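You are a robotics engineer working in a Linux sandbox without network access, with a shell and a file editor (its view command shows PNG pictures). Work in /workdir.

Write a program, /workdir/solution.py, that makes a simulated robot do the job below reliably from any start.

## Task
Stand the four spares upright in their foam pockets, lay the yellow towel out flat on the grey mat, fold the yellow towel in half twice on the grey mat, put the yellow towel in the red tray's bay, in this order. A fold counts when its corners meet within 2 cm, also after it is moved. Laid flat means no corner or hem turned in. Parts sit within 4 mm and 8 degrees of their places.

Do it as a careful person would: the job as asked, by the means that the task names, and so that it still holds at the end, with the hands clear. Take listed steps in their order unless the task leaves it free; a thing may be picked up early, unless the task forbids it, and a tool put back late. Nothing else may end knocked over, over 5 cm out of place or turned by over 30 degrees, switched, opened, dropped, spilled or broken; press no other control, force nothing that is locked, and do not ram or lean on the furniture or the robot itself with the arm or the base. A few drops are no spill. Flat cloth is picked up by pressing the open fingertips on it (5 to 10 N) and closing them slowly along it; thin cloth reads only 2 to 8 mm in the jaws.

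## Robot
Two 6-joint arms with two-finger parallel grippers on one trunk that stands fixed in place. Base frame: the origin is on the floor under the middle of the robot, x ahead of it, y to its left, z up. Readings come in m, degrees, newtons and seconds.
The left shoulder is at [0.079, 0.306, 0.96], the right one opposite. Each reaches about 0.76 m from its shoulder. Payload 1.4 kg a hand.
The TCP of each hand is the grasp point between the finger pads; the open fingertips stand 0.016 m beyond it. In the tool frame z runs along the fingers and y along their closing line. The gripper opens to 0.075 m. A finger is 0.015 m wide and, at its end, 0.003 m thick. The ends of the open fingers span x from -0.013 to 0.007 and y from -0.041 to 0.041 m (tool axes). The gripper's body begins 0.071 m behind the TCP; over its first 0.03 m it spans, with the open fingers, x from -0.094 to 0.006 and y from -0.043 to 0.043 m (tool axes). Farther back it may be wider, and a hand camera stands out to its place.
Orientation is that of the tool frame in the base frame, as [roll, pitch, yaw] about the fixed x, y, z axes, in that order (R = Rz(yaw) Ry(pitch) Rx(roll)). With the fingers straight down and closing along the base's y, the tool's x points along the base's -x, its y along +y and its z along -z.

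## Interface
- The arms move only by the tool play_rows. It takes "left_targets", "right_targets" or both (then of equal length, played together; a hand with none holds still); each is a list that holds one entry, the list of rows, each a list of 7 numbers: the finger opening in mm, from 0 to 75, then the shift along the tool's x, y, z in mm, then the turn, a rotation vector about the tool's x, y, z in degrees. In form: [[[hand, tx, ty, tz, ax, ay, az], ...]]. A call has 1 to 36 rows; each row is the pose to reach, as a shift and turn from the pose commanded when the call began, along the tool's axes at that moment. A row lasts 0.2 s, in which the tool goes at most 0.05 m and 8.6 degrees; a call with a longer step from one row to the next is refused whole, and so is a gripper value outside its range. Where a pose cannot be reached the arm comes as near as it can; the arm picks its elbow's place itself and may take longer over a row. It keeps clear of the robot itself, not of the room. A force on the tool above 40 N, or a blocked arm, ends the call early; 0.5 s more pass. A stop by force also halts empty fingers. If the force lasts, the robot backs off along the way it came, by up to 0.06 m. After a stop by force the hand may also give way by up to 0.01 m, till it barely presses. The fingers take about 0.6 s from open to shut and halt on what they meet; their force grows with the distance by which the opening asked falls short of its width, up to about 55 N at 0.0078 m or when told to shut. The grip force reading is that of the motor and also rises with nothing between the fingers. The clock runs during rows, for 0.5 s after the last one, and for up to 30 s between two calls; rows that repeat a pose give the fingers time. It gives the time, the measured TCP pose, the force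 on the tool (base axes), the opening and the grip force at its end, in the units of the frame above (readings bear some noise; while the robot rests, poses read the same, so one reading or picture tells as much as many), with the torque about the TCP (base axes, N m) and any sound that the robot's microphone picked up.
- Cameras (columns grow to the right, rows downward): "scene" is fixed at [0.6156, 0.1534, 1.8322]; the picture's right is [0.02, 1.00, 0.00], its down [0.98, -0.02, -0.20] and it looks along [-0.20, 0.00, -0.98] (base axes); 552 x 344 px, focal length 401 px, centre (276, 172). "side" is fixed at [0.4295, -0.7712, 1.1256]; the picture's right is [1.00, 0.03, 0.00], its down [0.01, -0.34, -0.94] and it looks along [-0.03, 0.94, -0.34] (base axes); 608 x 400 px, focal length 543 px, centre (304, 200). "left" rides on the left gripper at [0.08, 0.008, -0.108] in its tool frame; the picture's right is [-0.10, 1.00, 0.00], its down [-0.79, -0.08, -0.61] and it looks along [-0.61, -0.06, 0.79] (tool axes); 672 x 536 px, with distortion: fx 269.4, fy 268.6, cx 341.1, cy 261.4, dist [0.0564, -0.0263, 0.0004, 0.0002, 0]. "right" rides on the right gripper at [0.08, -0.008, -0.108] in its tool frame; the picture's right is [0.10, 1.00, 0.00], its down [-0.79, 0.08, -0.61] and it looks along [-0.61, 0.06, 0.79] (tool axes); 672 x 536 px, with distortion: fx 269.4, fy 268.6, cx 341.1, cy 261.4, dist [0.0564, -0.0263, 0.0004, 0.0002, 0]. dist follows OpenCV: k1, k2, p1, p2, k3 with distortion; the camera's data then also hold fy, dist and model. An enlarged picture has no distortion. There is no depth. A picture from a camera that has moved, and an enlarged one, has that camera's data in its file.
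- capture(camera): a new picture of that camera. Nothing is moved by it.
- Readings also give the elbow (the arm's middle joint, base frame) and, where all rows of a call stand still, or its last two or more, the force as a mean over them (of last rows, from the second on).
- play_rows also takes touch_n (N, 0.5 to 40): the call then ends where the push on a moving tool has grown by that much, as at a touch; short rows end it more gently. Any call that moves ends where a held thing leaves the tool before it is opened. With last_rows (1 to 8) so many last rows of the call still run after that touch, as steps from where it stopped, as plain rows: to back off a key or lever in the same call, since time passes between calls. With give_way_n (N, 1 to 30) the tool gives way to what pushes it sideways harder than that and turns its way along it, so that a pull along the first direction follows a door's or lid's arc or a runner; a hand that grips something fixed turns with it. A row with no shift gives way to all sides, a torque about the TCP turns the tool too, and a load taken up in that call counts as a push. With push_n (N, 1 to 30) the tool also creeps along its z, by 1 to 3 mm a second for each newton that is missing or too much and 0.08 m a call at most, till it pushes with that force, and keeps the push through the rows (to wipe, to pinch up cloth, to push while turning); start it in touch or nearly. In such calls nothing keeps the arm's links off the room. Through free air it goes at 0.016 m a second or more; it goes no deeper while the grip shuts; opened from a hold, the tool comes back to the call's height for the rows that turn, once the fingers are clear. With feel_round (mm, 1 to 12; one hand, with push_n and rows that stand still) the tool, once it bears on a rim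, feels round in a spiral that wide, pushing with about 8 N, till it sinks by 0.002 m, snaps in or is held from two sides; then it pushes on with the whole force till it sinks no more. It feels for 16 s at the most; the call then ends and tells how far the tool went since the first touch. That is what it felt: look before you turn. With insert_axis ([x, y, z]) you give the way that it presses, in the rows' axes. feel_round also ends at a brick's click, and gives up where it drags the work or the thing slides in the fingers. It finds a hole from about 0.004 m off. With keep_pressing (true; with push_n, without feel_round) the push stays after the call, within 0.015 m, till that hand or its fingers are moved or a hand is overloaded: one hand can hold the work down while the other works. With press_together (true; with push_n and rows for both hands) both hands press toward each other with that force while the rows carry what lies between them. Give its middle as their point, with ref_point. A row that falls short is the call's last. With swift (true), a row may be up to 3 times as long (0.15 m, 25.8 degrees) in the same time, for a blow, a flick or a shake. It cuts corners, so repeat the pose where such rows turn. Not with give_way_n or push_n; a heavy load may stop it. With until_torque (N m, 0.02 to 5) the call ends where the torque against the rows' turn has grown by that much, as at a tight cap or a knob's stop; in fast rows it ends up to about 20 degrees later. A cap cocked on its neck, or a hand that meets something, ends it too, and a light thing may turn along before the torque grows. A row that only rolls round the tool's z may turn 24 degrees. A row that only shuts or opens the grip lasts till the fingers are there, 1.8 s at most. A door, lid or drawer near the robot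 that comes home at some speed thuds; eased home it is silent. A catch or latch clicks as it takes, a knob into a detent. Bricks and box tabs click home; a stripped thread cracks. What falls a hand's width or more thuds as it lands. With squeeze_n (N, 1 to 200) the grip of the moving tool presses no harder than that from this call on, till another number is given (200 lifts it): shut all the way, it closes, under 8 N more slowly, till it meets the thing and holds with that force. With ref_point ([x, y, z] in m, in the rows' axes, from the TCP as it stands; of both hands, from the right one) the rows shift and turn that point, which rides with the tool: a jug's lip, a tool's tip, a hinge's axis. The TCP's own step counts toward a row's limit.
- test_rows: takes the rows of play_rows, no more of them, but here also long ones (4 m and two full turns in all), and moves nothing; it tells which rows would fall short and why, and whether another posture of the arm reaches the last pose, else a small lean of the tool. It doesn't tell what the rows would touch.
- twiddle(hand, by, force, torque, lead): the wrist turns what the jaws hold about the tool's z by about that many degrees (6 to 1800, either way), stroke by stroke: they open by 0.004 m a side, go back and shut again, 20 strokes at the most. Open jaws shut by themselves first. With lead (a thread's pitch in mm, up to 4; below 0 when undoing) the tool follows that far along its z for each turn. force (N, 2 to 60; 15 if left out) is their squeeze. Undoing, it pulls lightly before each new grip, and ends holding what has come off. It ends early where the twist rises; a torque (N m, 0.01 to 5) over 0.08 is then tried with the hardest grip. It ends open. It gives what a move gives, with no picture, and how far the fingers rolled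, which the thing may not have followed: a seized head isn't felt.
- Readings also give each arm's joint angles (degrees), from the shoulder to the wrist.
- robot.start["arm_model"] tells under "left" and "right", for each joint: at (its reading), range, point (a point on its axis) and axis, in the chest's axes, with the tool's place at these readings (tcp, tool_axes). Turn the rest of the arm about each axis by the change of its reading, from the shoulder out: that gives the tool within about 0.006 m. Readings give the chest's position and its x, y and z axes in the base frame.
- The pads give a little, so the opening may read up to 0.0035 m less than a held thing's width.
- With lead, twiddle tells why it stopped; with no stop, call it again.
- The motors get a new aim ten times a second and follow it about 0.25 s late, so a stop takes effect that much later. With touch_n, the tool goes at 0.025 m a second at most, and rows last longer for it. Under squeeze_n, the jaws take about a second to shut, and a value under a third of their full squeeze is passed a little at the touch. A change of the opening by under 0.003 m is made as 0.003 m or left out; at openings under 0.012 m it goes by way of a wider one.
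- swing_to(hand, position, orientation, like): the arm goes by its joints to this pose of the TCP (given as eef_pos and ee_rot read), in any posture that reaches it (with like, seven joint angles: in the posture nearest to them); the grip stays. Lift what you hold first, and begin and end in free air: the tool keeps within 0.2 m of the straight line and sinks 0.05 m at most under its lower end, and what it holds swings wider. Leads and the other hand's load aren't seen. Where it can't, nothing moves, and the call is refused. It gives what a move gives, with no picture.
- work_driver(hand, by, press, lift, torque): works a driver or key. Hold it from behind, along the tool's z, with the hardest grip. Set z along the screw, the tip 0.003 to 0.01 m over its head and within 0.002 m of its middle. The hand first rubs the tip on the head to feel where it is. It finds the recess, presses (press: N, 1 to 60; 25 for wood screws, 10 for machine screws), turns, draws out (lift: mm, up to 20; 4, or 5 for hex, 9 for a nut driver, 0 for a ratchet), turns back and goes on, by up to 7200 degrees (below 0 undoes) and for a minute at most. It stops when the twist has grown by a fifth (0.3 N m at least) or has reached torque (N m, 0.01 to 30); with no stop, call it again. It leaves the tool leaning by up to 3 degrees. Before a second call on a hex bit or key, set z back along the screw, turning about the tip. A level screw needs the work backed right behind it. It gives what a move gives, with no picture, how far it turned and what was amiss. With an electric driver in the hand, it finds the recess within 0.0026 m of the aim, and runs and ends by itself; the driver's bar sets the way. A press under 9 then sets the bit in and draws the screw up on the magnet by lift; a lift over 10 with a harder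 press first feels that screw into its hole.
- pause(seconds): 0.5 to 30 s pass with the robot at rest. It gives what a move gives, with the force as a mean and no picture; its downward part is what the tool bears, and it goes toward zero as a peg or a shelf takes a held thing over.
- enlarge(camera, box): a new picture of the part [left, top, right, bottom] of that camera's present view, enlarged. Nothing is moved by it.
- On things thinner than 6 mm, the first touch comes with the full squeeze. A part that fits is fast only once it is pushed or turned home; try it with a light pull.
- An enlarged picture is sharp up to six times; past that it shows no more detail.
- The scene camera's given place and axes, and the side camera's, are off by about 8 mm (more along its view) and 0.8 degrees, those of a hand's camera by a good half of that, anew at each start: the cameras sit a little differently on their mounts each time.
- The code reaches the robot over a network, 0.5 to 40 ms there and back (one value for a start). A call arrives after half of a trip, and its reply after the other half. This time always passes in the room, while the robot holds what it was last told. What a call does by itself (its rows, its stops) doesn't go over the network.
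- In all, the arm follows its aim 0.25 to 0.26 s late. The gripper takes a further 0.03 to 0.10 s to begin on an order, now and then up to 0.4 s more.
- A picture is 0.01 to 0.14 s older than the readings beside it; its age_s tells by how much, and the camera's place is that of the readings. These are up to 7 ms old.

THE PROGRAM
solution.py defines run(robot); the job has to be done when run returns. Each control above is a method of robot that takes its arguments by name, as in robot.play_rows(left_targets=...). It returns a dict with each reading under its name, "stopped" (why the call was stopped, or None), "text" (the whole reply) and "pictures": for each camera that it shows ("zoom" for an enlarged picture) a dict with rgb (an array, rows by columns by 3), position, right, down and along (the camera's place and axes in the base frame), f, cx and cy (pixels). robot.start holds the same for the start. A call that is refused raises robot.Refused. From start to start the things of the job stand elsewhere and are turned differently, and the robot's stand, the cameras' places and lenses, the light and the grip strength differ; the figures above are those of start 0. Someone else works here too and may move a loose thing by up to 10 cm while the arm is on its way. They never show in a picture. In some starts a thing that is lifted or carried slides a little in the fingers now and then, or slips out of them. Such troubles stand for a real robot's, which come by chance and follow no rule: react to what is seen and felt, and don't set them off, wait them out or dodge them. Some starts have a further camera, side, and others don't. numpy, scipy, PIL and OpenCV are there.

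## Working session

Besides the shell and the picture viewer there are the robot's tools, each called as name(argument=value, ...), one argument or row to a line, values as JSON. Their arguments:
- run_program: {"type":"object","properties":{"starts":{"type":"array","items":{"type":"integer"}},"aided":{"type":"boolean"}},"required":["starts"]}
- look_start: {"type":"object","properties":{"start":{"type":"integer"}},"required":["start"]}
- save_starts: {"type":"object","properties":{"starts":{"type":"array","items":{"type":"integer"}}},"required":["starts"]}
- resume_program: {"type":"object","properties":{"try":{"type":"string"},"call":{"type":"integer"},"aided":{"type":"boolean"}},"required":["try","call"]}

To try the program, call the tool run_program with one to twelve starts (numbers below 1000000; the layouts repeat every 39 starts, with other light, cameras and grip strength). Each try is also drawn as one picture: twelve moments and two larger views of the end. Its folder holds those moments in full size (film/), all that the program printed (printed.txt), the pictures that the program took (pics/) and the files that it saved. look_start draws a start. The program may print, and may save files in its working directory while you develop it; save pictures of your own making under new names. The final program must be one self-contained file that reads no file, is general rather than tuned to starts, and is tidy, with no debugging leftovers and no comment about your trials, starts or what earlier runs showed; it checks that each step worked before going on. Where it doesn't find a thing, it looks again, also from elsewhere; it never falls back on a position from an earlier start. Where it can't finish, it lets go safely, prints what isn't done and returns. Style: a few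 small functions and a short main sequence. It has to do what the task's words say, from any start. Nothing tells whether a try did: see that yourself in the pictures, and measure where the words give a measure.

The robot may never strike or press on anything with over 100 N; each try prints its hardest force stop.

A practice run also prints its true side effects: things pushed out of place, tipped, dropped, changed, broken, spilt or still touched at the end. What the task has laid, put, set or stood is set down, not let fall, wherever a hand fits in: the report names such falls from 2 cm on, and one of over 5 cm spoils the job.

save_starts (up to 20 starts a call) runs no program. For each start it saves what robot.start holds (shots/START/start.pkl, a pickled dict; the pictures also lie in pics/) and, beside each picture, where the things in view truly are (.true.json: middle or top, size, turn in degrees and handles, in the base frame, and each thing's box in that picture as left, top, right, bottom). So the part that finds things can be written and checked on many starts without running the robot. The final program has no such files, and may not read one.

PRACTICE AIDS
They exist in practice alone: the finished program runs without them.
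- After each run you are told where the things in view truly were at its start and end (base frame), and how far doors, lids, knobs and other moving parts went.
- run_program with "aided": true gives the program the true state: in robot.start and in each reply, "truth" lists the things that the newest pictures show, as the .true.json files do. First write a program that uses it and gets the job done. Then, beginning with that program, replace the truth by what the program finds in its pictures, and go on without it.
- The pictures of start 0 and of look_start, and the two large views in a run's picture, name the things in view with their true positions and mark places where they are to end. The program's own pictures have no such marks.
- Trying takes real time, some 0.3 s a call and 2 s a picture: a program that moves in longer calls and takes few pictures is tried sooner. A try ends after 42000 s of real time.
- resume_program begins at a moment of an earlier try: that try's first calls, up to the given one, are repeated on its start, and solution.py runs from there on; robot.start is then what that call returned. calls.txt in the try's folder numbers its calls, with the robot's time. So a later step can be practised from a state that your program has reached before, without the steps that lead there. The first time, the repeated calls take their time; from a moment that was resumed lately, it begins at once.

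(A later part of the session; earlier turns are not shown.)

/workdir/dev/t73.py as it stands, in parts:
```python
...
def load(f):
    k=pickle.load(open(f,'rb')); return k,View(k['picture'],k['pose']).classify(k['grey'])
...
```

```bash
cd /workdir && cat dev/t83.py && cat dev/rp.py && grep -n "def stacked_corners" -A60 src/h_outline.py && grep -n "def loose_corners" -A16 src/*.py
```

```text
exec(open('dev/rp.py').read())
FIN={'036_start250':10,'036_start247':13,'036_start234':14,'036_start242':15,'036_start238':18,'036_start270':20,'036_start258':21,'036_start266':22,'036_start265':30,'035_start206':8.5,'035_start208':11,'035_start197':12,'035_start209':17.5,'035_start226':18.4,'035_start205':24}
part=int(sys.argv[1]); res={}
for d in sorted(FIN,key=FIN.get)[part::2]:
    r=Run(d); n=len(r.files); found=[]
    for i in range(n-1,20,-1):
        if all(r.is_scene(k) for k in (i,i-1,i-2)) and r.js[i]['f']>2.2*r.js[i-2]['f'] and r.js[i-2]['f']>1.1*r.js[i-1]['f']:
            try: o=Outline(r.view(i-2))
            except Trouble: continue
            box=o.box()
            if box.size.max()>.3: break
            if box.size.max()<.17: continue
            r.bench.follow(r.view(i-1))
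            signs=loose_corners(box)[0]; corner,(a,b)=box.point(*box.size*signs/2),-box.axes.T[:2]*np.reshape(signs,(2,1)); corner[2]=BAY_FLOOR if r.bench.bay.outside(corner)<0 else TABLE
            v=r.view(i); pts=stacked_corners(v,corner,a,b,4); L,W=(a,b) if box.size[0]>box.size[1] else (b,a)
            u,w=np.meshgrid(np.arange(-.01,.05,.0003),np.arange(-.01,.05,.0003)); G=corner+u[...,None]*L+w[...,None]*W+.012*Z
            px=v.project(G).astype(np.float32); im=cv2.remap(v.picture['rgb'][...,::-1].copy(),px[...,0],px[...,1],cv2.INTER_LINEAR); im=np.clip(im*min(3,235/np.percentile(im,99)),0,255).astype(np.uint8)
            P=np.array([[(p-corner)@L,(p-corner)@W] for p in pts])*1000; D=P[0]-P[1:].min(0)
            cv2.putText(im,f"{d[-3:]} {FIN[d]}",(60,190),0,0.6,(0,0,255),2)
            found.append((im,f"D {D.round()} m {max(norm(p-q) for p in P for q in P):.0f} box {(np.sort(box.size)*1000).round()}"))
    found=found[::-1]; res[d]=(FIN[d],[found[0],found[-2],found[-1]],len(found))
pickle.dump(res,open(f'/tmp/r{part}.pkl','wb'))
# offline access to the pictures of a tidy run
import sys,re,glob,json,cv2,pickle,numpy as np
sys.path[:0]=['/workdir']
exec(open('/tmp/dbg.py').read()); from mont import mont
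cv2.setNumThreads(1); np.set_printoptions(precision=4,suppress=True,linewidth=200)
OUT=[]
def note(*a): OUT.append(' '.join(map(str,a)))
def pic(f):
    j=json.load(open(f[:-3]+'json')); j['rgb']=cv2.imread(f)[...,::-1].copy(); return j
class Run:
    def __init__(s,d):
        s.d=d; s.files=sorted(glob.glob(f'runs/{d}/pics/*.png'),key=lambda f:int(f.split('/')[-1].split('_')[0])); s.files=[f for f in s.files if '/000_' not in f]
        s.scene=pic(f'runs/{d}/pics/000_scene.png'); s.bench=Bench(pic(s.files[0])); s.js=[json.load(open(f[:-3]+'json')) for f in s.files]
        s.calls=[l.split() for l in open(f'runs/{d}/calls.txt')]; s.times=[float(c[1]) for c in s.calls if c[3] in('capture','enlarge')]
    def is_scene(s,i): return 'zoom' in s.files[i] and s.js[i]['position'][2]>1.4
    def view(s,i):
        p=pic(s.files[i]); e=s.bench.eye
        return View(p,(e[0],e[1]@View.stated_pose(s.scene)[1].T@View.stated_pose(p)[1])).classify(s.bench.grey)
    def radius(s,i):
        j=s.js[i]; return min(j['cx'],j['cy'])/j['f']*(j['position'][2]-TABLE)/abs(j['along'][2])
    def im(s,i,w=300):
        im=cv2.imread(s.files[i]); im=np.clip(im*min(3,230/np.percentile(im,99)),0,255).astype(np.uint8); im=cv2.resize(im,(w,int(w*.66)),interpolation=cv2.INTER_AREA)
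        cv2.putText(im,f"{s.d.split('start')[1]}:{i} t={s.times[i]:.0f}",(2,12),0,0.42,(0,0,255),1); return im
92:def stacked_corners(view, corner, a, b, layers):
93-    """The layers' corners that show near a corner of a folded towel, from which its edges run along a and b.
94-
95-    These are the steps of the outline, and the innermost wedge that is brighter than what lies under it."""
96-    steps = np.arange(-20, 85) * 0.001
97-    grid = corner + (2 * layers * LAYER + 0.002) * Z + steps[:, None, None] * a + steps[None, :, None] * b
98-    yellow = cv2.GaussianBlur(view.rgb @ np.float32([1, 1, -1]), (0, 0), 1).clip(10)
99-    shade = ndimage.gaussian_filter(np.log(view.sample(yellow, view.project(grid))), 0.6)
100-    clear = np.minimum(bright_edges(shade), bright_edges(shade.T).T)[:72, :72]
101-    wedges = grid[:72, :72][(clear >= min(0.7, 0.9 * clear.max())) & (clear == ndimage.maximum_filter(clear, 5))]
102-    outline = Outline(view, corner[2] + 2 * LAYER)
103-    return [max(wedges, key=lambda point: point @ (a + b)) - 0.0015 * (a + b)] + [
104-        outline.tip(-a * share - b * (1 - share)) for share in (0.3, 0.5, 0.7)]
src/j_towel.py:15:def loose_corners(box):
src/j_towel.py-16-    """Where the folds of this program leave the towel's corners, as signs along the axes of its box."""
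src/j_towel.py-17-    return [(1, 1), (1, -1)] if box.size.max() > 0.3 else [(np.sign(box.size[1] - box.size[0]), 1)]
src/j_towel.py-18-
src/j_towel.py-19-
src/j_towel.py-20-def take_any_corner(rig, outline):
src/j_towel.py-21-    """Takes the crisp, loose corner that juts out most and has been missed least; returns the hand."""
src/j_towel.py-22-    box = outline.box()
src/j_towel.py-23-    folded = 0.86 * np.prod(box.size) < outline.area < 0.65 * np.prod(TOWEL_SIZE)
src/j_towel.py-24-
src/j_towel.py-25-    def rank(corner):
src/j_towel.py-26-        closed = folded and tuple(np.sign(box.local(corner.point)[:2])) not in loose_corners(box)
src/j_towel.py-27-        return misses(rig, corner.point), closed, corner.flaw + 20 * outline.bulk(corner.point)
src/j_towel.py-28-
src/j_towel.py-29-    for corner in sorted(outline.corners()[:8], key=rank):
src/j_towel.py-30-        pinch = min((corner_pinch(rig, hand, corner) for hand in HANDS), key=lambda way: way.cost)
src/j_towel.py-31-        if pinch.cost < np.inf:
```

```bash
cd /workdir && cat src/j_towel.py && cat src/g_spare_moves.py
```

```text
# ---------------------------------------------------------------- spreading the towel

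DIAGONAL = norm(TOWEL_SIZE)
APART = 0.26  # the least distance at which the hands work together


def try_pinches(rig, corner, *pinches):
    rig.missed.append(corner.point)
    take(rig, *pinches)
    rig.missed.clear()


def loose_corners(box):
    """Where the folds of this program leave the towel's corners, as signs along the axes of its box."""
    return [(1, 1), (1, -1)] if box.size.max() > 0.3 else [(np.sign(box.size[1] - box.size[0]), 1)]


def take_any_corner(rig, outline):
    """Takes the crisp, loose corner that juts out most and has been missed least; returns the hand."""
    box = outline.box()
    folded = 0.86 * np.prod(box.size) < outline.area < 0.65 * np.prod(TOWEL_SIZE)

    def rank(corner):
        closed = folded and tuple(np.sign(box.local(corner.point)[:2])) not in loose_corners(box)
        return misses(rig, corner.point), closed, corner.flaw + 20 * outline.bulk(corner.point)

    for corner in sorted(outline.corners()[:8], key=rank):
        pinch = min((corner_pinch(rig, hand, corner) for hand in HANDS), key=lambda way: way.cost)
        if pinch.cost < np.inf:
            try_pinches(rig, corner, pinch)
            return pinch.hand
    raise Trouble("no corner of the towel can be reached")


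def take_second_corner(rig, holder, choose, outline=None, near=None):
    """While one hand holds the towel, the other takes the corner that choose finds; tells whether it did."""
    for _ in range(2):
        corner = choose(outline or see_towel(rig, [OTHER[holder]], near))
        if not corner or norm((corner.point - rig.arm[holder].pose[0])[:2]) < APART:
            break
        try:
            take(rig, corner_pinch(rig, OTHER[holder], corner))
            return True
        except Trouble as trouble:
            note("TROUBLE", trouble)  #dbg
            check_hold(rig, [holder])
            outline = None
    note("TROUBLE no second corner")  #dbg
    return False


def take_lowest_corner(rig, holder):
    """Hangs the towel from one hand, trails its lowest corner on the mat, and takes that with the other."""
    arm, way = rig.arm[holder], unit({"left": [0.15, 0.31, 0], "right": [0.22, -0.26, 0]}[holder])
    start = work_centre(rig) - 0.09 * X - 0.14 * SIDE[holder] * Y
    start[1] += SIDE[holder] * max(0.0, norm((start - arm.base)[:2]) - 0.62) * 1.2
    R = hand_down(way * SIDE[holder])

    def lowest(outline):
        return min(outline.corners(), key=lambda c: c.point @ way + 0.015 * min(c.flaw, 4), default=None)

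    rig.park([OTHER[holder]])
    for length in (DIAGONAL, 0.37):
        rise = [(at_height(arm.pose[0], max(arm.pose[0][2], TABLE + 0.15)), arm.aim[1]),
                (at_height(work_centre(rig), TABLE + 0.35), R), (start + (length + 0.015) * Z, R)]
        carry(rig, {holder: rise}, step=0.04)
        trail = ((0.08, 0.04), (0.2, 0.13), (0.36, 0.31))
        carry(rig, {holder: [(start + ahead * way + (length - down) * Z, R) for ahead, down in trail]})
        outline = see_towel(rig, [], start)
        if lowest(outline) and (arm.pose[0] - lowest(outline).point) @ way > APART:
            break
    return take_second_corner(rig, holder, lowest, outline, start)


def long_hem(outline, end):
    """The corner whose long hem runs to this end of the towel's diagonal, with that hem's exposure."""
    found = []
    for corner in outline.corners():
        line = at_height(end - corner.point, 0)
        edge = max(corner.edges, key=lambda e: e @ line)
        if corner.flaw < 3.5 and 0.26 < norm(line) < 0.41 and edge @ unit(line) > 0.86 and line[0] > 0.07:
            found.append((outline.exposure(corner, edge), corner))
    note("hems", end, [(round(float(s), 2), c.point[:2].round(3).tolist()) for s, c in found])  #dbg
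    return max(found, key=first, default=(0.7, None))


def take_upper_flap(rig, line, newer):
    """Lays down the towel that hangs by its diagonal, and changes one grip for the corner of the upper flap.

    Returns the hand that kept its grip, and whether the other has the corner."""
    line.lay(0.2, 0.055, lean=0.35)
    outline = see_towel(rig, [])
    holder = max(newer, OTHER[newer], key=lambda hand: long_hem(outline, rig.arm[hand].pose[0])[0])
    rig.grip([OTHER[holder]], 0.03)
    return holder, take_second_corner(rig, holder, lambda seen: long_hem(seen, rig.arm[holder].pose[0])[1])


def take_long_side(rig, outline):
    """Takes both ends of a long side if the towel lies nearly open; tells whether it did."""
    corners, pairs = outline.corners() if outline.area > 0.65 * np.prod(TOWEL_SIZE) else [], []
    for a, b in itertools.permutations(corners, 2):
        line = a.point - b.point
        if line[1] > 0.15 and -0.07 < norm(line) - TOWEL_SIZE[1] < 0.02 and misses(rig, a.point) < 2:
            along = {"left": max(a.edges, key=lambda e: -e @ line), "right": max(b.edges, key=lambda e: e @ line)}
            if min(-along["left"] @ unit(line), along["right"] @ unit(line)) > 0.88:
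                pinches = [hem_pinch(rig, hand, corner, along[hand], camera=-along[hand])
                           for hand, corner in zip(HANDS, (a, b))]
                pairs.append((a.flaw + b.flaw + 3 * sum(pinch.cost for pinch in pinches), a, pinches))
    cost, corner, pinches = min(pairs, key=first, default=(np.inf, None, None))
    if cost < 12:
        try_pinches(rig, corner, *pinches)
    return cost < 12


class Line:
    """The towel hanging from both hands, pulled taut between them."""

    def __init__(self, rig):
        self.rig, self.centre = rig, work_centre(rig) - TOWEL_SIZE[0] / 2 * X
        line = rig.arm["left"].pose[0] - rig.arm["right"].pose[0]
        square = turn(Z * (np.pi / 2 - bearing(line)))
        closings = {hand: unit(at_height(square @ rig.arm[hand].aim[1][:, 1], 0)) for hand in HANDS}
        self.turns = {hand: hand_down(c[0] * X if abs(c[0]) > 0.42 else c) for hand, c in closings.items()}
        self.span, top = max(0.22, norm(line) - 0.02), TOWEL_SIZE[0] + 0.02
        rising = {hand: (at_height(arm.pose[0], max(arm.pose[0][2], TABLE + 0.12)), arm.aim[1])
                  for hand, arm in rig.arm.items()}
        carry(rig, {hand: [rising[hand], self.pose(hand, -0.02, top)] for hand in HANDS})
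        while self.span < DIAGONAL and self.gap() > self.span - 0.011:
            self.span += 0.022
            carry(rig, {hand: self.pose(hand, -0.02, top) for hand in HANDS})
        note("stretch", round(self.span, 3), round(self.gap(), 3), [np.degrees(bearing(R[:, 1])).round() for R in self.turns.values()])  #dbg
        self.span = self.gap() - 0.003

    def gap(self):
        return norm(self.rig.arm["left"].pose[0] - self.rig.arm["right"].pose[0])

    def pose(self, hand, ahead, height, lean=0.0):
        place = self.centre + [ahead, SIDE[hand] * self.span / 2, height]
        return place, turn(-SIDE[hand] * lean * X) @ self.turns[hand]

    def lay(self, depth, end_height, lean=0.0):
        """Draws the hands away from the robot and down, so that cloth of this depth settles behind them."""
        way = [(-0.05, depth + 0.02), (0.01, depth - 0.015), (0.55 * depth, 0.48 * depth),
               (depth - 0.02, 0.022 + end_height, lean), (depth, end_height, lean)]
        carry(self.rig, {hand: [self.pose(hand, *point) for point in way] for hand in HANDS})


def find_long_side(rig, outline):
    """Takes the towel and changes grips until the hands hold a long side; returns its line."""
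    chosen = take_long_side(rig, outline)
    holder, failures = "left" if chosen else take_any_corner(rig, outline), 0
    for _ in range(6):
        line = (chosen or take_lowest_corner(rig, holder)) and Line(rig)
        if line and line.span > 0.43:
            holder, chosen = take_upper_flap(rig, line, OTHER[holder])
            line = chosen and Line(rig)
        if line and (0.285 if chosen else 0.325) < line.span <= 0.374:
            return line
        chosen, failures = False, failures + (not line)
        if failures == 2:
            break
        if line:
            rig.grip([holder], 0.03)
            holder = OTHER[holder]
    raise Trouble("no long side of the towel was found")


def spread_towel(rig, outline):
    """Hangs the towel up by a long side and lays it out on the mat."""
    find_long_side(rig, outline).lay(TOWEL_SIZE[0] - 0.02, 0.008)
    let_go(rig, {hand: X for hand in HANDS})


def lies_flat(outline):
    """Whether the towel shows as its full rectangle, with four crisp corners and square to the robot."""
    box, corners = outline.box(), outline.corners()[:4]
    missing = max(min((norm(c.point - point) for c in corners), default=np.inf) for point in box.corners())
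    note("flat?", box.size, round(np.degrees(box.yaw), 1), round(outline.area / np.prod(TOWEL_SIZE), 3), round(missing, 4), [round(float(c.flaw), 1) for c in corners], box.centre)  #dbg
    return (outline.area > 0.98 * np.prod(TOWEL_SIZE) and missing < 0.014 and corners[-1].flaw < 1.7
            and abs(box.yaw) < 0.14 and np.abs(box.size - TOWEL_SIZE - 0.006).max() < 0.014)


# ---------------------------------------------------------------- moving the spares

# The toe's way into a pocket: how far it is ahead of its place and above the foam, and the spare's lean.
WAY_IN = ((-0.004, 0.007, 0.17), (-0.004, -0.0055, 0.17), (0.007, -0.0055, 0.17), (0.007, -0.0065, 0.12),
          (0.007, -0.0075, 0.07), (0.005, -0.0085, 0.025), (0.003, -0.0105, 0), (0, -0.018, 0))


def places_to_look(rig, spare, last, wide):
    """Where a spare may be: where it last was, then where scene views of the board and beyond suggest."""
    others, bench = [s.pose[0] for s in rig.spares if s.pose], rig.bench
    if last:
        yield last[0]
    for centre in (bench.board.centre, None, bench.mat.centre, bench.tray.centre):
        view = wide if centre is None else rig.overview(centre, 0.23)
        yield from spare.sightings(view, rig.terrain, others)[:4]


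def misses(rig, point):
    """How often a hand has come to this point in vain since the last time that one took something."""
    return sum(norm(point - missed) < 0.025 for missed in rig.missed)


def best_fit(rig, spare, looks, least):
    """The pose that fits best in these looks: views, each with a place and the way in which the top may point."""
    best, others = (least, None), [other.pose[0] for other in rig.spares if other.pose]
    for view, near, top in looks:
        score, pose = spare.seek(view, rig.terrain, near, top)
        if pose and all(norm(pose[0] - other) > 0.022 for other in others):
            best = max(best, (score - 0.2 * min(3, misses(rig, pose[0])), pose), key=first)
        if best[0] > GOOD_FIT:
            break
    return best[1]


def scene_looks(rig, places):
    """Close scene views of these places; a spare that lies there has mostly toppled away from the board's middle."""
    board, tried = rig.bench.board, []
    for near in places:
        if all(norm(near - place) > 0.01 for place in tried):
            tried.append(near)
            middle = board.point(np.clip(board.local(near)[0], -0.1, 0.1), 0)
            yield rig.overview(near, 0.07), near, unit(Z + unit(at_height(near - middle, 0)))


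def hand_looks(rig, spare):
    """Views from the hands at a few places above the bench, where they may show the spare."""
    for hand, ahead, aside in (("left", 0.3, 0.1), ("left", 0.3, -0.15), ("right", 0.3, 0.15), ("right", 0.3, -0.1)):
        rig.park([OTHER[hand]])
        rig.travel({hand: (at_height(rig.arm[hand].base + [ahead, aside, 0], 1.0), hand_down(Y))})
        view = rig.look(hand)
        for near in spare.sightings(view, rig.terrain, [other.pose[0] for other in rig.spares if other.pose]):
            yield view, near, Z


def map_bench(rig):
    """Maps the bench as it is now and checks that the seated spares still show there; returns a wide view."""
    rig.park()
    bench, wide = rig.bench, rig.overview(rig.bench.mat.centre, 0.5)
    bench.follow(wide)
    close = rig.overview(bench.foam.centre, 0.13)
    for spare in rig.spares:
        if spare.seated:
            spare.pose, spare.seated = spare.seat(bench.foam.pose), spare.shows_in(close, bench.foam)
    (centre, R), _ = fit_foam(close, bench, rig.spares, spread(0.003, 0.003, 1e-4, 1e-4, 1e-4, 0.01))
    note("survey foam", ((centre - bench.foam.centre) * 1000).round(1), round(_, 2))  #dbg
    bench.tray = Rect(at_height(centre - FOAM_SHIFT * R[:, 0], TRAY_RIM), bearing(R[:, 0]), TRAY_SIZE)
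    rig.terrain = Terrain(bench, rig.spares)
    rig.terrain.heap_up(wide, YELLOW, 0.075)
    rig.terrain.heap_up(wide, NAVY, 0.14)
    return wide


def survey(rig):
    """Maps the bench and finds the spares; returns those that are not in their pockets."""
    wide, last = map_bench(rig), {spare: spare.pose for spare in rig.spares}
    for spare in rig.spares:
        spare.pose = spare.pose if spare.seated else None
    for least, spare in itertools.product((FAIR_FIT, WEAK_FIT), rig.spares):
        looks = scene_looks(rig, places_to_look(rig, spare, last[spare], wide))
        spare.pose = spare.pose or best_fit(rig, spare, looks, least)
    for spare in rig.spares:
        spare.pose = spare.pose or best_fit(rig, spare, hand_looks(rig, spare), WEAK_FIT)
    tell(rig, "survey")  #dbg
    return [spare for spare in rig.spares if not spare.seated]


def close_look(rig, hand, centre, radius=0.055):
    return rig.enlarge(hand, rig.look(hand), centre, radius)


def way_up(pose, height):
    """The pose of a hand that is drawn back by this much, upward between the planes of its fingers."""
    closing = pose[1][:, 1]
    return pose[0] + height * unit(Z - closing[2] * closing), pose[1]


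def viewpoint(rig, spare):
    """The nearer hand and a pose well above the spare, for a closer look where no way to take it is known."""
    hand = min(HANDS, key=lambda h: norm(rig.arm[h].base - spare.pose[0]))
    out = unit(at_height(spare.pose[0] - rig.arm[hand].base, 0))
    return hand, (spare.pose[0] + 0.05 * Z - 0.02 * out, hand_down(np.cross(Z, out)))


def approach(rig, spare):
    """Brings a hand above the spare and looks at it until the plan holds; returns the move."""
    move = plan_move(rig, spare)
    rig.missed.append(spare.pose[0])
    for _ in range(4):
        hand, aimed = (move.hand, compose(spare.pose, move.grasp)) if move else viewpoint(rig, spare)
        rig.park([OTHER[hand]])
        rig.arm[hand].opening = move.opening if move else 0.075
        rig.travel({hand: way_up(aimed, 0.05)})
        if not spare.find_again(close_look(rig, hand, spare.pose[0]), rig.terrain):
            break
        tell(rig, "approach", spare)  #dbg
        move = plan_move(rig, spare, near=hand)
        if not move:
            raise Trouble(f"the {spare.name} cannot be taken where it lies")
        goal = compose(spare.pose, move.grasp)
        if move.hand == hand and norm(goal[0] - aimed[0]) < 0.015 and norm(goal[1] - aimed[1]) < 0.6:
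            return move
    raise Trouble(f"the {spare.name} is not where it was seen")


def holds_spare(arm):
    return arm.opening == 0 and arm.width > 0.02


def look_at_hold(move, radius=0.055):
    """Measures how the spare sits in the fingers, where it may have slid or swung; returns the view."""
    arm, spare = move.arm, move.spare
    if not holds_spare(arm):
        raise Trouble(f"the {spare.name} is not in the fingers")
    view = close_look(move.rig, move.hand, compose(arm.pose, inverse(move.grasp))[0], radius)
    expected = compose(arm.pose, inverse(move.grasp))
    _, spare.pose = spare.find_in_hand(view, move.rig.terrain, expected, arm.pose)
    move.grasp, move.width = compose(inverse(spare.pose), arm.pose), arm.width
    note("   hold", round(_, 2), (arm.pose[1].T @ (spare.pose[0] - expected[0]) * 1000).round(1), np.degrees(arm.pose[1].T @ angle_of(spare.pose[1] @ expected[1].T)).round(1), arm.width); tell(move.rig, "hold", spare)  #dbg
    return view


def pick_up(move):
    rig, hand, goal = move.rig, move.hand, compose(move.spare.pose, move.grasp)
    rig.move({hand: [way_up(goal, 0.025), goal]}, step=0.015, opening=move.opening)
    rig.settle({hand: goal}, 0.006)
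    if (move.arm.pose[0] - goal[0])[2] > 0.009:
        raise Trouble(f"the fingers did not get round the {move.spare.name}")
    rig.grip([hand], 0.0, squeeze_n=move.spare.squeeze)
    move.grasp = compose(inverse(move.spare.pose), move.arm.pose)
    move.grasp[0][:] -= move.grasp[1][:, 1] * (move.grasp[1][:, 1] @ move.grasp[0])
    rig.lift([hand], 0.022, step=0.012)
    look_at_hold(move)
    if placed(inverse(move.grasp), move.spare.hull[:-1])[:, 2].min() > -0.006:
        raise Trouble(f"the {move.spare.name} has slid to the fingertips")
    rig.missed.clear()


def release(move, play):
    move.rig.grip([move.hand], min(0.075, move.arm.width + play))
    move.rig.lift([move.hand], 0.05, step=0.02)


def set_down(move):
    """Sets the spare down on a clear place, and looks how it has come to rest."""
    rig, hand, spare = move.rig, move.hand, move.spare
    if not move.has_target():
        raise Trouble(f"there is no place for the {spare.name} as it is held")
    rig.move({hand: move.route()}, step=0.033)
    look_at_hold(move)
    goal = compose(move.target, move.grasp)
    rig.move({hand: [raised(goal, 0.008), raised(goal, -0.002)]}, step=0.008)
    if (move.arm.pose[0] - goal[0])[2] > 0.002:
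        rig.move({hand: raised(goal, -0.004)})
    spare.pose = compose(move.arm.pose, inverse(move.grasp))
    release(move, 0.014)
    spare.find_again(close_look(rig, hand, spare.pose[0]), rig.terrain)
    tell(rig, "released", spare)  #dbg


def way_in(move, foam, toe):
    """Poses of the hand that lean the spare over a point of its foot's edge, the toe, dip that into the pocket,
    slide it against the pocket's wall, stand the spare up about it and push it home."""
    spare, poses = move.spare, []
    centre, R = compose(spare.seat(foam), (0 * Z, move.rig.bench.foam.axes.T @ move.target[1]))
    pivot, axis = centre + R @ (toe - spare.size[2] / 2 * Z), R @ np.cross(Z, unit(toe / spare.size ** 2))
    for ahead, up, lean in WAY_IN:
        shift = (FOAM_TOP - POCKET_FLOOR + up) * Z + ahead * R @ (2 * toe / spare.size)
        poses.append(compose(shifted((centre, R), np.r_[shift, lean * axis], pivot), move.grasp))
    return poses


def toes(move):
    """The points of the foot's edge with which the hand can lead the spare in, the farthest from the arm first."""
    found, inward = [], unit(at_height(move.arm.base - move.target[0], 0))
    for toe in section(move.spare.size)[4::8] if not move.spare.round else section(move.spare.size)[::4]:
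        dipped = way_in(move, move.rig.bench.foam.pose, toe)[1]
        if move.room(dipped, move.width, 0.002) > -0.002 and move.arm.reaches(dipped, 0.035):
            found.append((inward @ move.target[1] @ unit(toe), toe))
    return [toe for _, toe in sorted(found, key=first)]


def see_foam(move):
    """The foam's pose, from a view that also shows how the spare is held."""
    view = look_at_hold(move, 0.075)
    foam, share = fit_foam(view, move.rig.bench, move.rig.spares, spread(0.003, 0.003, 0.001, 0.003, 0.003, 0.008))
    note("   line", round(share, 2), round(view.share(move.rig.bench.foam, RED | WOOD), 2), "foam", ((foam[0] - move.rig.bench.foam.centre) * 1000).round(1))  #dbg
    if share < 0.15 or view.share(move.rig.bench.foam, RED | WOOD) > 0.15:
        raise Trouble("the foam is not where it was seen")
    return foam


def follow_tray(move):
    """Takes the spare aside to see where the tray is now, and brings it back above its pocket."""
    map_bench(move.rig)
    move.ground = move.obstacles()
    if move.has_target():
        move.rig.travel({move.hand: raised(compose(move.target, move.grasp), 0.08)})


def lead_in(move, toe):
    """Leads the spare into its pocket; tells whether it is felt and seen to stand there."""
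    rig, hand = move.rig, move.hand
    rig.move({hand: move.route() + way_in(move, rig.bench.foam.pose, toe)[:1]}, step=0.033)
    way = way_in(move, see_foam(move), toe)
    rig.move({hand: way}, step=0.003)
    foam = see_foam(move)
    return (move.arm.pose[0] - way[-1][0])[2] < 0.0095 and move.spare.is_sunk(foam)


def insert(move):
    """Tries to stand the spare in its pocket, and lets go if it does; tells whether it does."""
    for attempt in range(4):
        choices = toes(move)[:3] if move.has_target() else []
        if not choices:
            break
        try:
            move.spare.seated = lead_in(move, choices[attempt % len(choices)])
        except Trouble:
            if not holds_spare(move.arm):
                raise
            follow_tray(move)
            continue
        if move.spare.seated:
            release(move, 0.009)
            return True
        move.rig.lift([move.hand], 0.028, step=0.01)
    return False


def seat_spare(rig, spare):
    """Moves the spare, from one hand to the other and upright as needed, until it stands in its pocket."""
    for _ in range(6):
        if not spare.pose:
            break
        move = approach(rig, spare)
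        try:
            pick_up(move)
            if move.aim == "pocket":
                if insert(move):
                    return
                move.aim = "stand"
            set_down(move)
        except SETBACKS:
            abandon(move)
            raise
    raise Trouble(f"the {spare.name} did not get to its pocket")


def abandon(move):
    """Sets a spare that is still held down on what lies under it, and takes the hand away."""
    if holds_spare(move.arm):
        points = placed(compose(move.arm.pose, inverse(move.grasp)), move.spare.hull)
        with contextlib.suppress(Trouble):
            move.rig.lift([move.hand], -move.ground.gaps(points).min(), step=0.008)
    release(move, max(0.01, move.width - move.arm.width))


def stand_spares(rig):
    """Stands every spare in its pocket; tells whether they all are."""
    tries = dict.fromkeys(rig.spares, 0)

    def order(spare):
        in_the_way = spare.pose and spare.pose[0][1] < rig.bench.mat.centre[1] + 0.1
        return spare.pose is None, tries[spare] // 2, not in_the_way

    for _ in range(24):
        try:
            loose = survey(rig)
            if not loose or min(tries[spare] for spare in loose) > 6 or rig.t > PATIENCE + 300:
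                return not loose
            for spare in sorted(loose, key=order):
                tries[spare] += 1
                seat_spare(rig, spare)
        except SETBACKS as trouble:
            print("Trying again:", trouble)
            note("TROUBLE", rig.t, trouble)  #dbg
    return False
```

```bash
cd /workdir && python -c "
import pickle
r={**pickle.load(open('/tmp/r0.pkl','rb')),**pickle.load(open('/tmp/r1.pkl','rb'))}
for d,(f,s,n) in sorted(r.items(),key=lambda x:x[1][0]): print(d,f,n,' | '.join(t for _,t in s))
"; cat src/f_spare_plans.py; grep -n "PATIENCE" src/*.py; grep -n "class Terrain" -A75 src/d_room.py
```

```text
035_start206 8.5 3 D [16.  6.] m 16 box [140. 191.] | D [17.  1.] m 18 box [141. 190.] | D [2. 9.] m 9 box [153. 190.]
036_start250 10 3 D [16. 11.] m 16 box [138. 194.] | D [17. 10.] m 17 box [141. 195.] | D [8. 2.] m 9 box [144. 192.]
035_start208 11 3 D [19.  4.] m 20 box [141. 193.] | D [14.  5.] m 15 box [140. 193.] | D [10. -3.] m 11 box [149. 194.]
035_start197 12 3 D [16.  7.] m 17 box [137. 194.] | D [16.  4.] m 16 box [138. 193.] | D [13. -5.] m 14 box [143. 189.]
036_start247 13 3 D [12. -7.] m 14 box [141. 193.] | D [15. -8.] m 18 box [140. 194.] | D [ 8. -6.] m 15 box [153. 194.]
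036_start234 14 3 D [16. -1.] m 18 box [144. 191.] | D [17. -5.] m 21 box [142. 191.] | D [ 8. -7.] m 18 box [151. 194.]
036_start242 15 3 D [16. 11.] m 16 box [141. 196.] | D [14.  8.] m 14 box [143. 194.] | D [2. 7.] m 18 box [155. 197.]
035_start209 17.5 3 D [15.  2.] m 16 box [143. 193.] | D [17.  0.] m 17 box [143. 193.] | D [4. 5.] m 7 box [155. 199.]
036_start238 18 3 D [4. 0.] m 4 box [139. 192.] | D [ 5. -2.] m 6 box [143. 196.] | D [ 6. -2.] m 18 box [144. 197.]
035_start226 18.4 3 D [10.  7.] m 11 box [144. 188.] | D [11.  8.] m 13 box [144. 189.] | D [8. 9.] m 10 box [163. 195.]
036_start270 20 3 D [12.  6.] m 13 box [138. 194.] | D [8. 3.] m 8 box [139. 193.] | D [5. 3.] m 14 box [150. 196.]
036_start258 21 3 D [15.  5.] m 15 box [145. 196.] | D [13.  4.] m 13 box [140. 195.] | D [ 9. -2.] m 11 box [144. 197.]
036_start266 22 3 D [13. 12.] m 14 box [139. 195.] | D [6. 8.] m 11 box [137. 194.] | D [2. 5.] m 5 box [143. 199.]
035_start205 24 3 D [17.  8.] m 18 box [142. 195.] | D [19.  7.] m 19 box [146. 195.] | D [7. 0.] m 7 box [152. 193.]
036_start265 30 5 D [-1.  2.] m 3 box [147. 188.] | D [ 2. -3.] m 5 box [145. 191.] | D [-1.  1.] m 19 box [158. 184.]


# ---------------------------------------------------------------- planning a spare's move

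YAWS = np.array([turn(Z * k * np.pi / 12) for k in range(24)])


def awkwardness(arm, points, turns):
    """How hard poses are for an arm, by their reach, their lean and the roll of the wrist."""
    out = (points - arm.base) * [1, 1, 0]
    reach = np.linalg.norm(out, axis=-1, keepdims=True)
    lean = np.clip(3.7 * (reach - 0.45), 0, 0.8)
    slant = np.linalg.norm(turns[..., 2] - np.sin(lean) * out / reach + np.cos(lean) * Z, axis=-1)
    roll = 1 + (turns[..., 0] * out / reach).sum(-1)
    return slant + 0.15 * roll ** 2 + 4 * (np.abs(reach[..., 0] - 0.36) - 0.1).clip(0)


def grasps(spare):
    """Poses of the fingertips in the spare's frame that come from above, with their prices and widths."""
    up = spare.pose[1][2]
    for closing in YAWS @ heading(bearing(np.cross(up, Z))) if spare.round else (X, Y, -X, -Y):
        for pitch in np.arange(-16, 16) * np.pi / 16:
            R = hand_down(closing, pitch)
            if abs(closing @ up) < 0.35 and R[:, 2] @ up < -0.55:
                depth = spare.size[2] - 0.027 if abs(pitch) < 0.3 else 0.011
                middle = np.clip(-3 * R[2, 2], -1, 1) * (spare.size[2] / 2 - depth) * Z
                for price, rise in ((0, 0), (0.5, (depth - 0.004) * Z if up[2] > 0.5 else 0.005 * up)):
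                    yield price, (middle + rise + R @ [0.002, 0, 0.008], R), norm(spare.size * closing)


def spots(rig, spare, ground, hand, handy):
    """Clear level places on the mat and in the bay, with their prices; handy ones are in the right hand's reach."""
    grid = level_grid(rig.bench.mat.centre - 0.1 * Y, (0.39, 0.72), 0.015).reshape(-1, 3)
    tops = ground.at(grid[:, None] + np.vstack([section((size, size)) for size in (0.03, 0.06, 0.09)]))
    grid[:, 2] = tops.min(1)
    reach, passing = (np.linalg.norm((grid - rig.arm[h].base)[:, :2], axis=1) for h in (hand, "right"))
    way = np.linalg.norm((grid - spare.pose[0])[:, :2], axis=1)
    prices = (way + (way < 0.05) + 4 * (np.abs(reach - 0.36) - 0.06).clip(0)
              + 4 * (0.28 - grid[:, 0]).clip(0) + 5 * (ground.table.outside(grid) + 0.08).clip(0)
              + (passing > 0.47) * (99 if handy else 0.5) + 99 * (passing < 0.22)
              + 99 * (np.ptp(tops, axis=1) > 0.001) + 99 * (grid[:, 2] > BAY_FLOOR + 0.001)
              + (grid[:, 2] > TABLE + 0.001) * (0.3 if spare.pose[1][2, 2] > 0.8 else 0.8))
    for _ in range(8):
        best = prices.argmin()
        if prices[best] < 99:
            yield grid[best], prices[best]
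        prices[np.linalg.norm(grid - grid[best], axis=1) < 0.04] = 99


class Move:
    """A way for a hand to take a spare, and to put it in its "pocket", "stand" it or "lay" it somewhere else."""

    def __init__(self, rig, spare, hand, aim):
        self.rig, self.spare, self.hand, self.aim, self.arm = rig, spare, hand, aim, rig.arm[hand]
        self.ground = self.obstacles()
        self.grasp = self.target = self.width = self.opening = None

    def obstacles(self):
        return self.rig.terrain.including([other for other in self.rig.spares if other is not self.spare])

    def room(self, pose, opening, margin):
        return self.ground.gaps(placed(pose, hand_points(round(opening, 3))), margin).min()

    def holds(self, steady):
        """The best ways to take the spare; with steady, near to how the hand is turned now."""
        ways = []
        for price, grasp, width in grasps(self.spare):
            pose = compose(self.spare.pose, grasp)
            price += awkwardness(self.arm, *pose) + abs(pose[1][2, 1]) + steady * norm(pose[1] - self.arm.pose[1]) / 2
            price += 0.7 * sum(norm(pose[0] - p) < 0.06 and norm(pose[1] - R) < 0.6 for p, R in self.arm.blocked)
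            if price < 3 and (self.aim != "pocket" or grasp[1][2, 2] < -0.97):
                for play, margin, extra in ((0.02, 0.008, 0), (0.014, 0.004, 0.25), (0.008, 0.002, 0.6)):
                    if self.room(pose, width + play, margin) > 0.001:
                        ways.append((price + extra, grasp, width, width + play))
                        break
        ways.sort(key=first)
        slant = 0.02 if self.aim == "pocket" else 0.07
        return [way for way in ways[:80] if self.arm.reaches(compose(self.spare.pose, way[1]), slant)]

    def targets(self, grasp, places):
        """Poses in which the spare, held like this, could be set down, with their prices."""
        rest = np.eye(3)
        if self.aim == "lay":
            rest = aligned(-at_height(grasp[1][:, 2], 0), Z)
        turns = self.rig.bench.foam.axes @ YAWS[::12 if self.aim == "pocket" and not self.spare.round else 1] @ rest
        for place, price in places:
            centre = place - (self.spare.hull @ rest[2]).min() * Z
            prices = price + awkwardness(self.arm, centre + turns @ grasp[0], turns @ grasp[1])
            prices += 2 * turns[:, :, 2] @ unit(at_height(centre - self.arm.base, 0))
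            yield from ((p, (centre, R)) for p, R in zip(prices, turns))

    def choose(self, holds, least_room=0.001):
        """Settles on the easiest of these holds together with a target; tells whether there is one."""
        places = [(at_height(self.rig.bench.foam.point(0, self.spare.pocket), POCKET_FLOOR), 0)]
        if self.aim != "pocket" and holds:
            places = list(spots(self.rig, self.spare, self.ground, self.hand, self.spare.pose[1][2, 2] > 0.8))
        ways = [(hold[0] + price, target, hold) for hold in holds for price, target in self.targets(hold[1], places)]
        unreached = np.zeros((0, 3, 3))
        for _, target, (_, grasp, width, opening) in sorted(ways, key=first)[:6000]:
            pose = compose(target, grasp)
            alike = np.sum(np.linalg.norm(unreached - pose[1], axis=(1, 2)) < 0.3)
            if alike < 3 and self.room(pose, width + 0.008, 0.002 if self.aim == "pocket" else 0.01) > least_room:
                if self.arm.reaches(pose):
                    self.grasp, self.target, self.width, self.opening = grasp, target, width, opening
                    note("plan", self.spare.name, self.hand, self.aim, f"price {_:.2f} tries {len(unreached)} pick tilt {np.degrees(tilt(-compose(self.spare.pose, grasp)[1][:, 2])):.0f} place tilt {np.degrees(tilt(-pose[1][:, 2])):.0f} open {opening - width:.3f}", target[0], target[1][:, 2].round(2))  #dbg
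                    return True
                unreached = np.r_[unreached, [pose[1]]]
        return False

    def has_target(self):
        """Settles on a target that suits the way in which the spare is held; tells whether there is one."""
        return any(self.choose([(0, self.grasp, self.width, self.opening)], room) for room in (0.001, -0.004))

    def route(self):
        """Poses that carry the spare low, round what stands high and clear of the table's edge, to above its target."""
        chain, start, end = self.arm.true, self.arm.pose[0], compose(self.target, self.grasp)
        end = raised(end, 0.028 if self.aim == "pocket" else 0.015)
        shares = np.linspace(0, 1, int(norm(end[0] - start) / 0.03) + 3)[1:]
        turns = [chain.pose(self.arm.q + share * (chain.solve(end) - self.arm.q))[0][1] for share in shares]
        body = np.vstack([hand_points(round(self.width, 3)), placed(inverse(self.grasp), self.spare.hull)])
        routes = []
        for bend in np.linspace(-0.6, 0.6, 13):
            line = at_height(end[0] - start, 0)
            points = start + np.outer(shares, line) + np.outer(np.sin(np.pi * shares), np.cross(line, Z) * bend)
            gaps = self.ground.gaps(points[:, None] + body @ np.transpose(turns, (0, 2, 1)), 0.015).min(1)
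            points[:, 2] += ndimage.maximum_filter1d(0.013 - gaps, 3)
            points[-1, 2] = max(points[-1, 2], end[0][2])
            risk = 2 * (np.abs(np.linalg.norm((points - self.arm.base)[:, :2], axis=1) - 0.38) - 0.14).clip(0)
            risk += 12 * (self.ground.table.outside(points) + 0.1).clip(0) ** 2
            routes.append(((points[:, 2] + risk).mean() + 0.02 * abs(bend), list(zip(points, turns))))
        route = min(routes, key=first)[1]
        return [(at_height(start, max(start[2], route[0][0][2])), self.arm.pose[1])] + route


def plan_move(rig, spare, near=None):
    """The move that takes the spare furthest on its way to its pocket, if there is one; near is a hand above it."""
    hands = sorted(HANDS, key=lambda hand: norm(rig.arm[hand].base - spare.pose[0]))
    aims = ("stand",) if spare.pose[1][2, 2] > 0.8 else ("stand", "lay")
    for aim, hand in [("pocket", "right")] + [(aim, hand) for aim in aims for hand in hands]:
        move = Move(rig, spare, hand, aim)
        if move.choose(move.holds(steady=hand == near)):
            return move
    return None
src/a_base.py:32:PATIENCE = 1200  # seconds after which the towel is not begun anew
src/g_spare_moves.py:291:            if not loose or min(tries[spare] for spare in loose) > 6 or rig.t > PATIENCE + 300:
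src/l_main.py:65:            if rig.t > PATIENCE + (0 if steps[-1] is spread_towel else 330):
19:class Terrain:
20-    """A map of the heights on the bench."""
21-
22-    STEP, MIDDLE, SIZE = 0.002, np.array([0.5, 0.1, TABLE]), (1.0, 1.6)
23-
24-    def __init__(self, bench, spares):
25-        self.grid, self.table = level_grid(self.MIDDLE, self.SIZE, self.STEP), bench.table
26-        walled = np.abs(self.table.local(self.grid)[..., 1]) > TABLE_SIZE[1] / 2 + 0.01
27-        self.tops = np.where(walled, TABLE + 0.17, TABLE).astype(np.float32)
28-        for rect in (bench.board, bench.tray, bench.foam, bench.bay, Rect(DECK_TOP * Z, 0, DECK_SIZE)):
29-            self.cover(rect.corners(), rect.centre[2])
30-        for spare in spares:
31-            self.cover(placed(bench.foam.pose, section(spare.size + 0.005) + spare.pocket * Y), POCKET_FLOOR)
32-
33-    def cells(self, points):
34-        cells = np.rint((np.asarray(points)[..., :2] - self.grid[0, 0, :2]) / self.STEP).astype(np.int32)
35-        return np.clip(cells, 0, np.subtract(self.tops.shape, 1), dtype=np.int32)
36-
37-    def cover(self, points, top):
38-        cv2.fillConvexPoly(self.tops, cv2.convexHull(self.cells(points)[:, ::-1].copy()), float(top))
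39-
40-    def heap_up(self, view, colour, height):
41-        """Adds the heaps of cloth of this colour that a view shows."""
42-        mask = (view.classes_at(view.project(self.grid + 0.015 * Z)) & colour > 0).astype(np.uint8)
43-        mask = cv2.morphologyEx(mask, cv2.MORPH_CLOSE, np.ones((5, 5)))
44-        depth = cv2.distanceTransform(cv2.morphologyEx(mask, cv2.MORPH_OPEN, np.ones((13, 13))), cv2.DIST_L2, 3)
45-        self.tops = np.maximum(self.tops, TABLE + np.minimum(height, np.sqrt(depth * self.STEP * 2.2 * height)))
46-
47-    def including(self, spares):
48-        terrain = copy.copy(self)
49-        terrain.tops = self.tops.copy()
50-        for points in (placed(spare.pose, spare.hull) for spare in spares if spare.pose):
51-            terrain.cover(points, points[:, 2].max())
52-        return terrain
53-
54-    def at(self, points):
55-        cells = self.cells(points)
56-        return self.tops[cells[..., 0], cells[..., 1]]
57-
58-    def gaps(self, points, margin=0.0):
59-        """How high points are above the highest ground within a margin."""
60-        shifts = margin * np.array([X, Y, -X, -Y]) if margin else [0.0]
61-        return points[..., 2] - np.max([self.at(points + shift) for shift in shifts], 0)
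62-
63-    def hides(self, points):
64-        return self.gaps(points, 0.006) < -0.004
```

```bash
cd /workdir && cat src/c_arm.py | sed -n 1,400p | grep -n "def park" -B2 -A30; grep -n "def park" -A30 src/d_room.py; grep -n "def grip" -A12 src/*.py; cat runs/036_start262/printed.txt | head -20; cat runs/036_start254/printed.txt | head -20
```

```text
312-        note("   grip", self.t, [(self.arm[h].width, self.arm[h].squeeze) for h in hands], self.last["stopped"])  #dbg
313-
314:    def park(self, hands=HANDS):
315-        """Swings the hands aside, out of the scene camera's view of the bench."""
316-        ways = {}
317-        for hand in hands:
318-            arm = self.arm[hand]
319-            room = np.clip((arm.leftmost - arm.base[1] - 0.01) / 0.31, 0, 0.97)
320-            out = heading({"left": np.arcsin(room), "right": -0.26}[hand])
321-            goal = at_height(arm.base + 0.22 * out, 0.98)
322-            if norm(arm.pose[0] - goal) > 0.02:
323-                ways[hand] = goal, hand_down(np.cross(Z, out))
324-        if ways:
325-            self.travel(ways)
326-
327-    def look(self, hand):
328-        """A picture from a hand, located on the bench by its edges; this also corrects the arm's model."""
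329-        arm = self.arm[hand]
330-        picture = self.call("capture", camera=hand)["pictures"][hand]
331-        drift = min(1.0, np.abs(arm.q - arm.q_seen).max() / 0.5)
332-        arm.doubt, arm.q_seen = arm.doubt + drift * spread([0.004] * 6, [0.001] * 3, [0] * 9), arm.q
333-        pose, slopes = arm.camera(picture)
334-        prior = slopes @ arm.doubt @ slopes.T + spread([0.0005] * 3, [0.002] * 3)
335-        view, edges = View(picture, pose), self.bench.edges(pose[0])
336-        arm.grey = view.classify(view.find_grey(self.bench.mat.centre, 0.42) if arm.grey is None else arm.grey).grey
337-        reaches = (48, 32, 20, 12, 6, 3) if np.trace(prior[3:, 3:]) > 0.03 ** 2 else (16, 10, 6, 3)
338-        change, left_over, agreeing = fit_edges(view, lambda x: (shifted(pose, x, pose[0]), edges), prior, reaches)
339-        before = arm.pose  #dbg
340-        if len(agreeing) >= 20:
341-            arm.learn(slopes, prior, change, left_over)
342-            view.pose = shifted(pose, change, pose[0])
343-        note("   look", hand, len(agreeing), "d", ((arm.pose[0] - before[0]) * 1000).round(1), np.degrees(change[3:]).round(1), "sd", (np.sqrt(np.diag(left_over))[:3] * 1000).round(1))  #dbg
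344-        self.keep(picture, view, hand)  #dbg
src/c_arm.py:307:    def grip(self, hands, opening, **options):
src/c_arm.py-308-        targets = {hand + "_targets": [[[opening * 1000] + [0.0] * 6]] for hand in hands}
src/c_arm.py-309-        self.call("play_rows", **targets, **options)
src/c_arm.py-310-        for hand in hands:
src/c_arm.py-311-            self.arm[hand].opening = opening
src/c_arm.py-312-        note("   grip", self.t, [(self.arm[h].width, self.arm[h].squeeze) for h in hands], self.last["stopped"])  #dbg
src/c_arm.py-313-
src/c_arm.py-314-    def park(self, hands=HANDS):
src/c_arm.py-315-        """Swings the hands aside, out of the scene camera's view of the bench."""
src/c_arm.py-316-        ways = {}
src/c_arm.py-317-        for hand in hands:
src/c_arm.py-318-            arm = self.arm[hand]
src/c_arm.py-319-            room = np.clip((arm.leftmost - arm.base[1] - 0.01) / 0.31, 0, 0.97)
Trying again: the pinch missed the towel or one of its layers
Trying again: the towel is not in the fingers
Trying again: the towel is not where it was seen
Trying again: the towel is not where it was seen
Trying again: the towel is not where it was seen
Trying again: the towel is not where it was seen
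Trying again: the towel is not where it was seen
Trying again: the towel is not where it was seen
Trying again: the towel is not where it was seen
Trying again: the towel is not where it was seen
Trying again: the towel is not where it was seen
Trying again: the towel is not where it was seen
Trying again: the towel is not where it was seen
Trying again: the towel is not where it was seen
Trying again: the towel is not where it was seen
Trying again: the towel is not where it was seen
Trying again: the towel is not where it was seen
Trying again: the towel is not where it was seen
Trying again: the towel is not where it was seen
Trying again: the towel is not where it was seen
Trying again: a move was stopped
Trying again: the capacitor cannot be taken where it lies
Trying again: the capacitor is not where it was seen
Trying again: the capacitor is not in the fingers
Trying again: the capacitor is not in the fingers
Trying again: the capacitor cannot be taken where it lies
Trying again: the capacitor cannot be taken where it lies
Not done: not all four spares stand in their pockets.
Not done: the towel does not lie folded in the bay.
```

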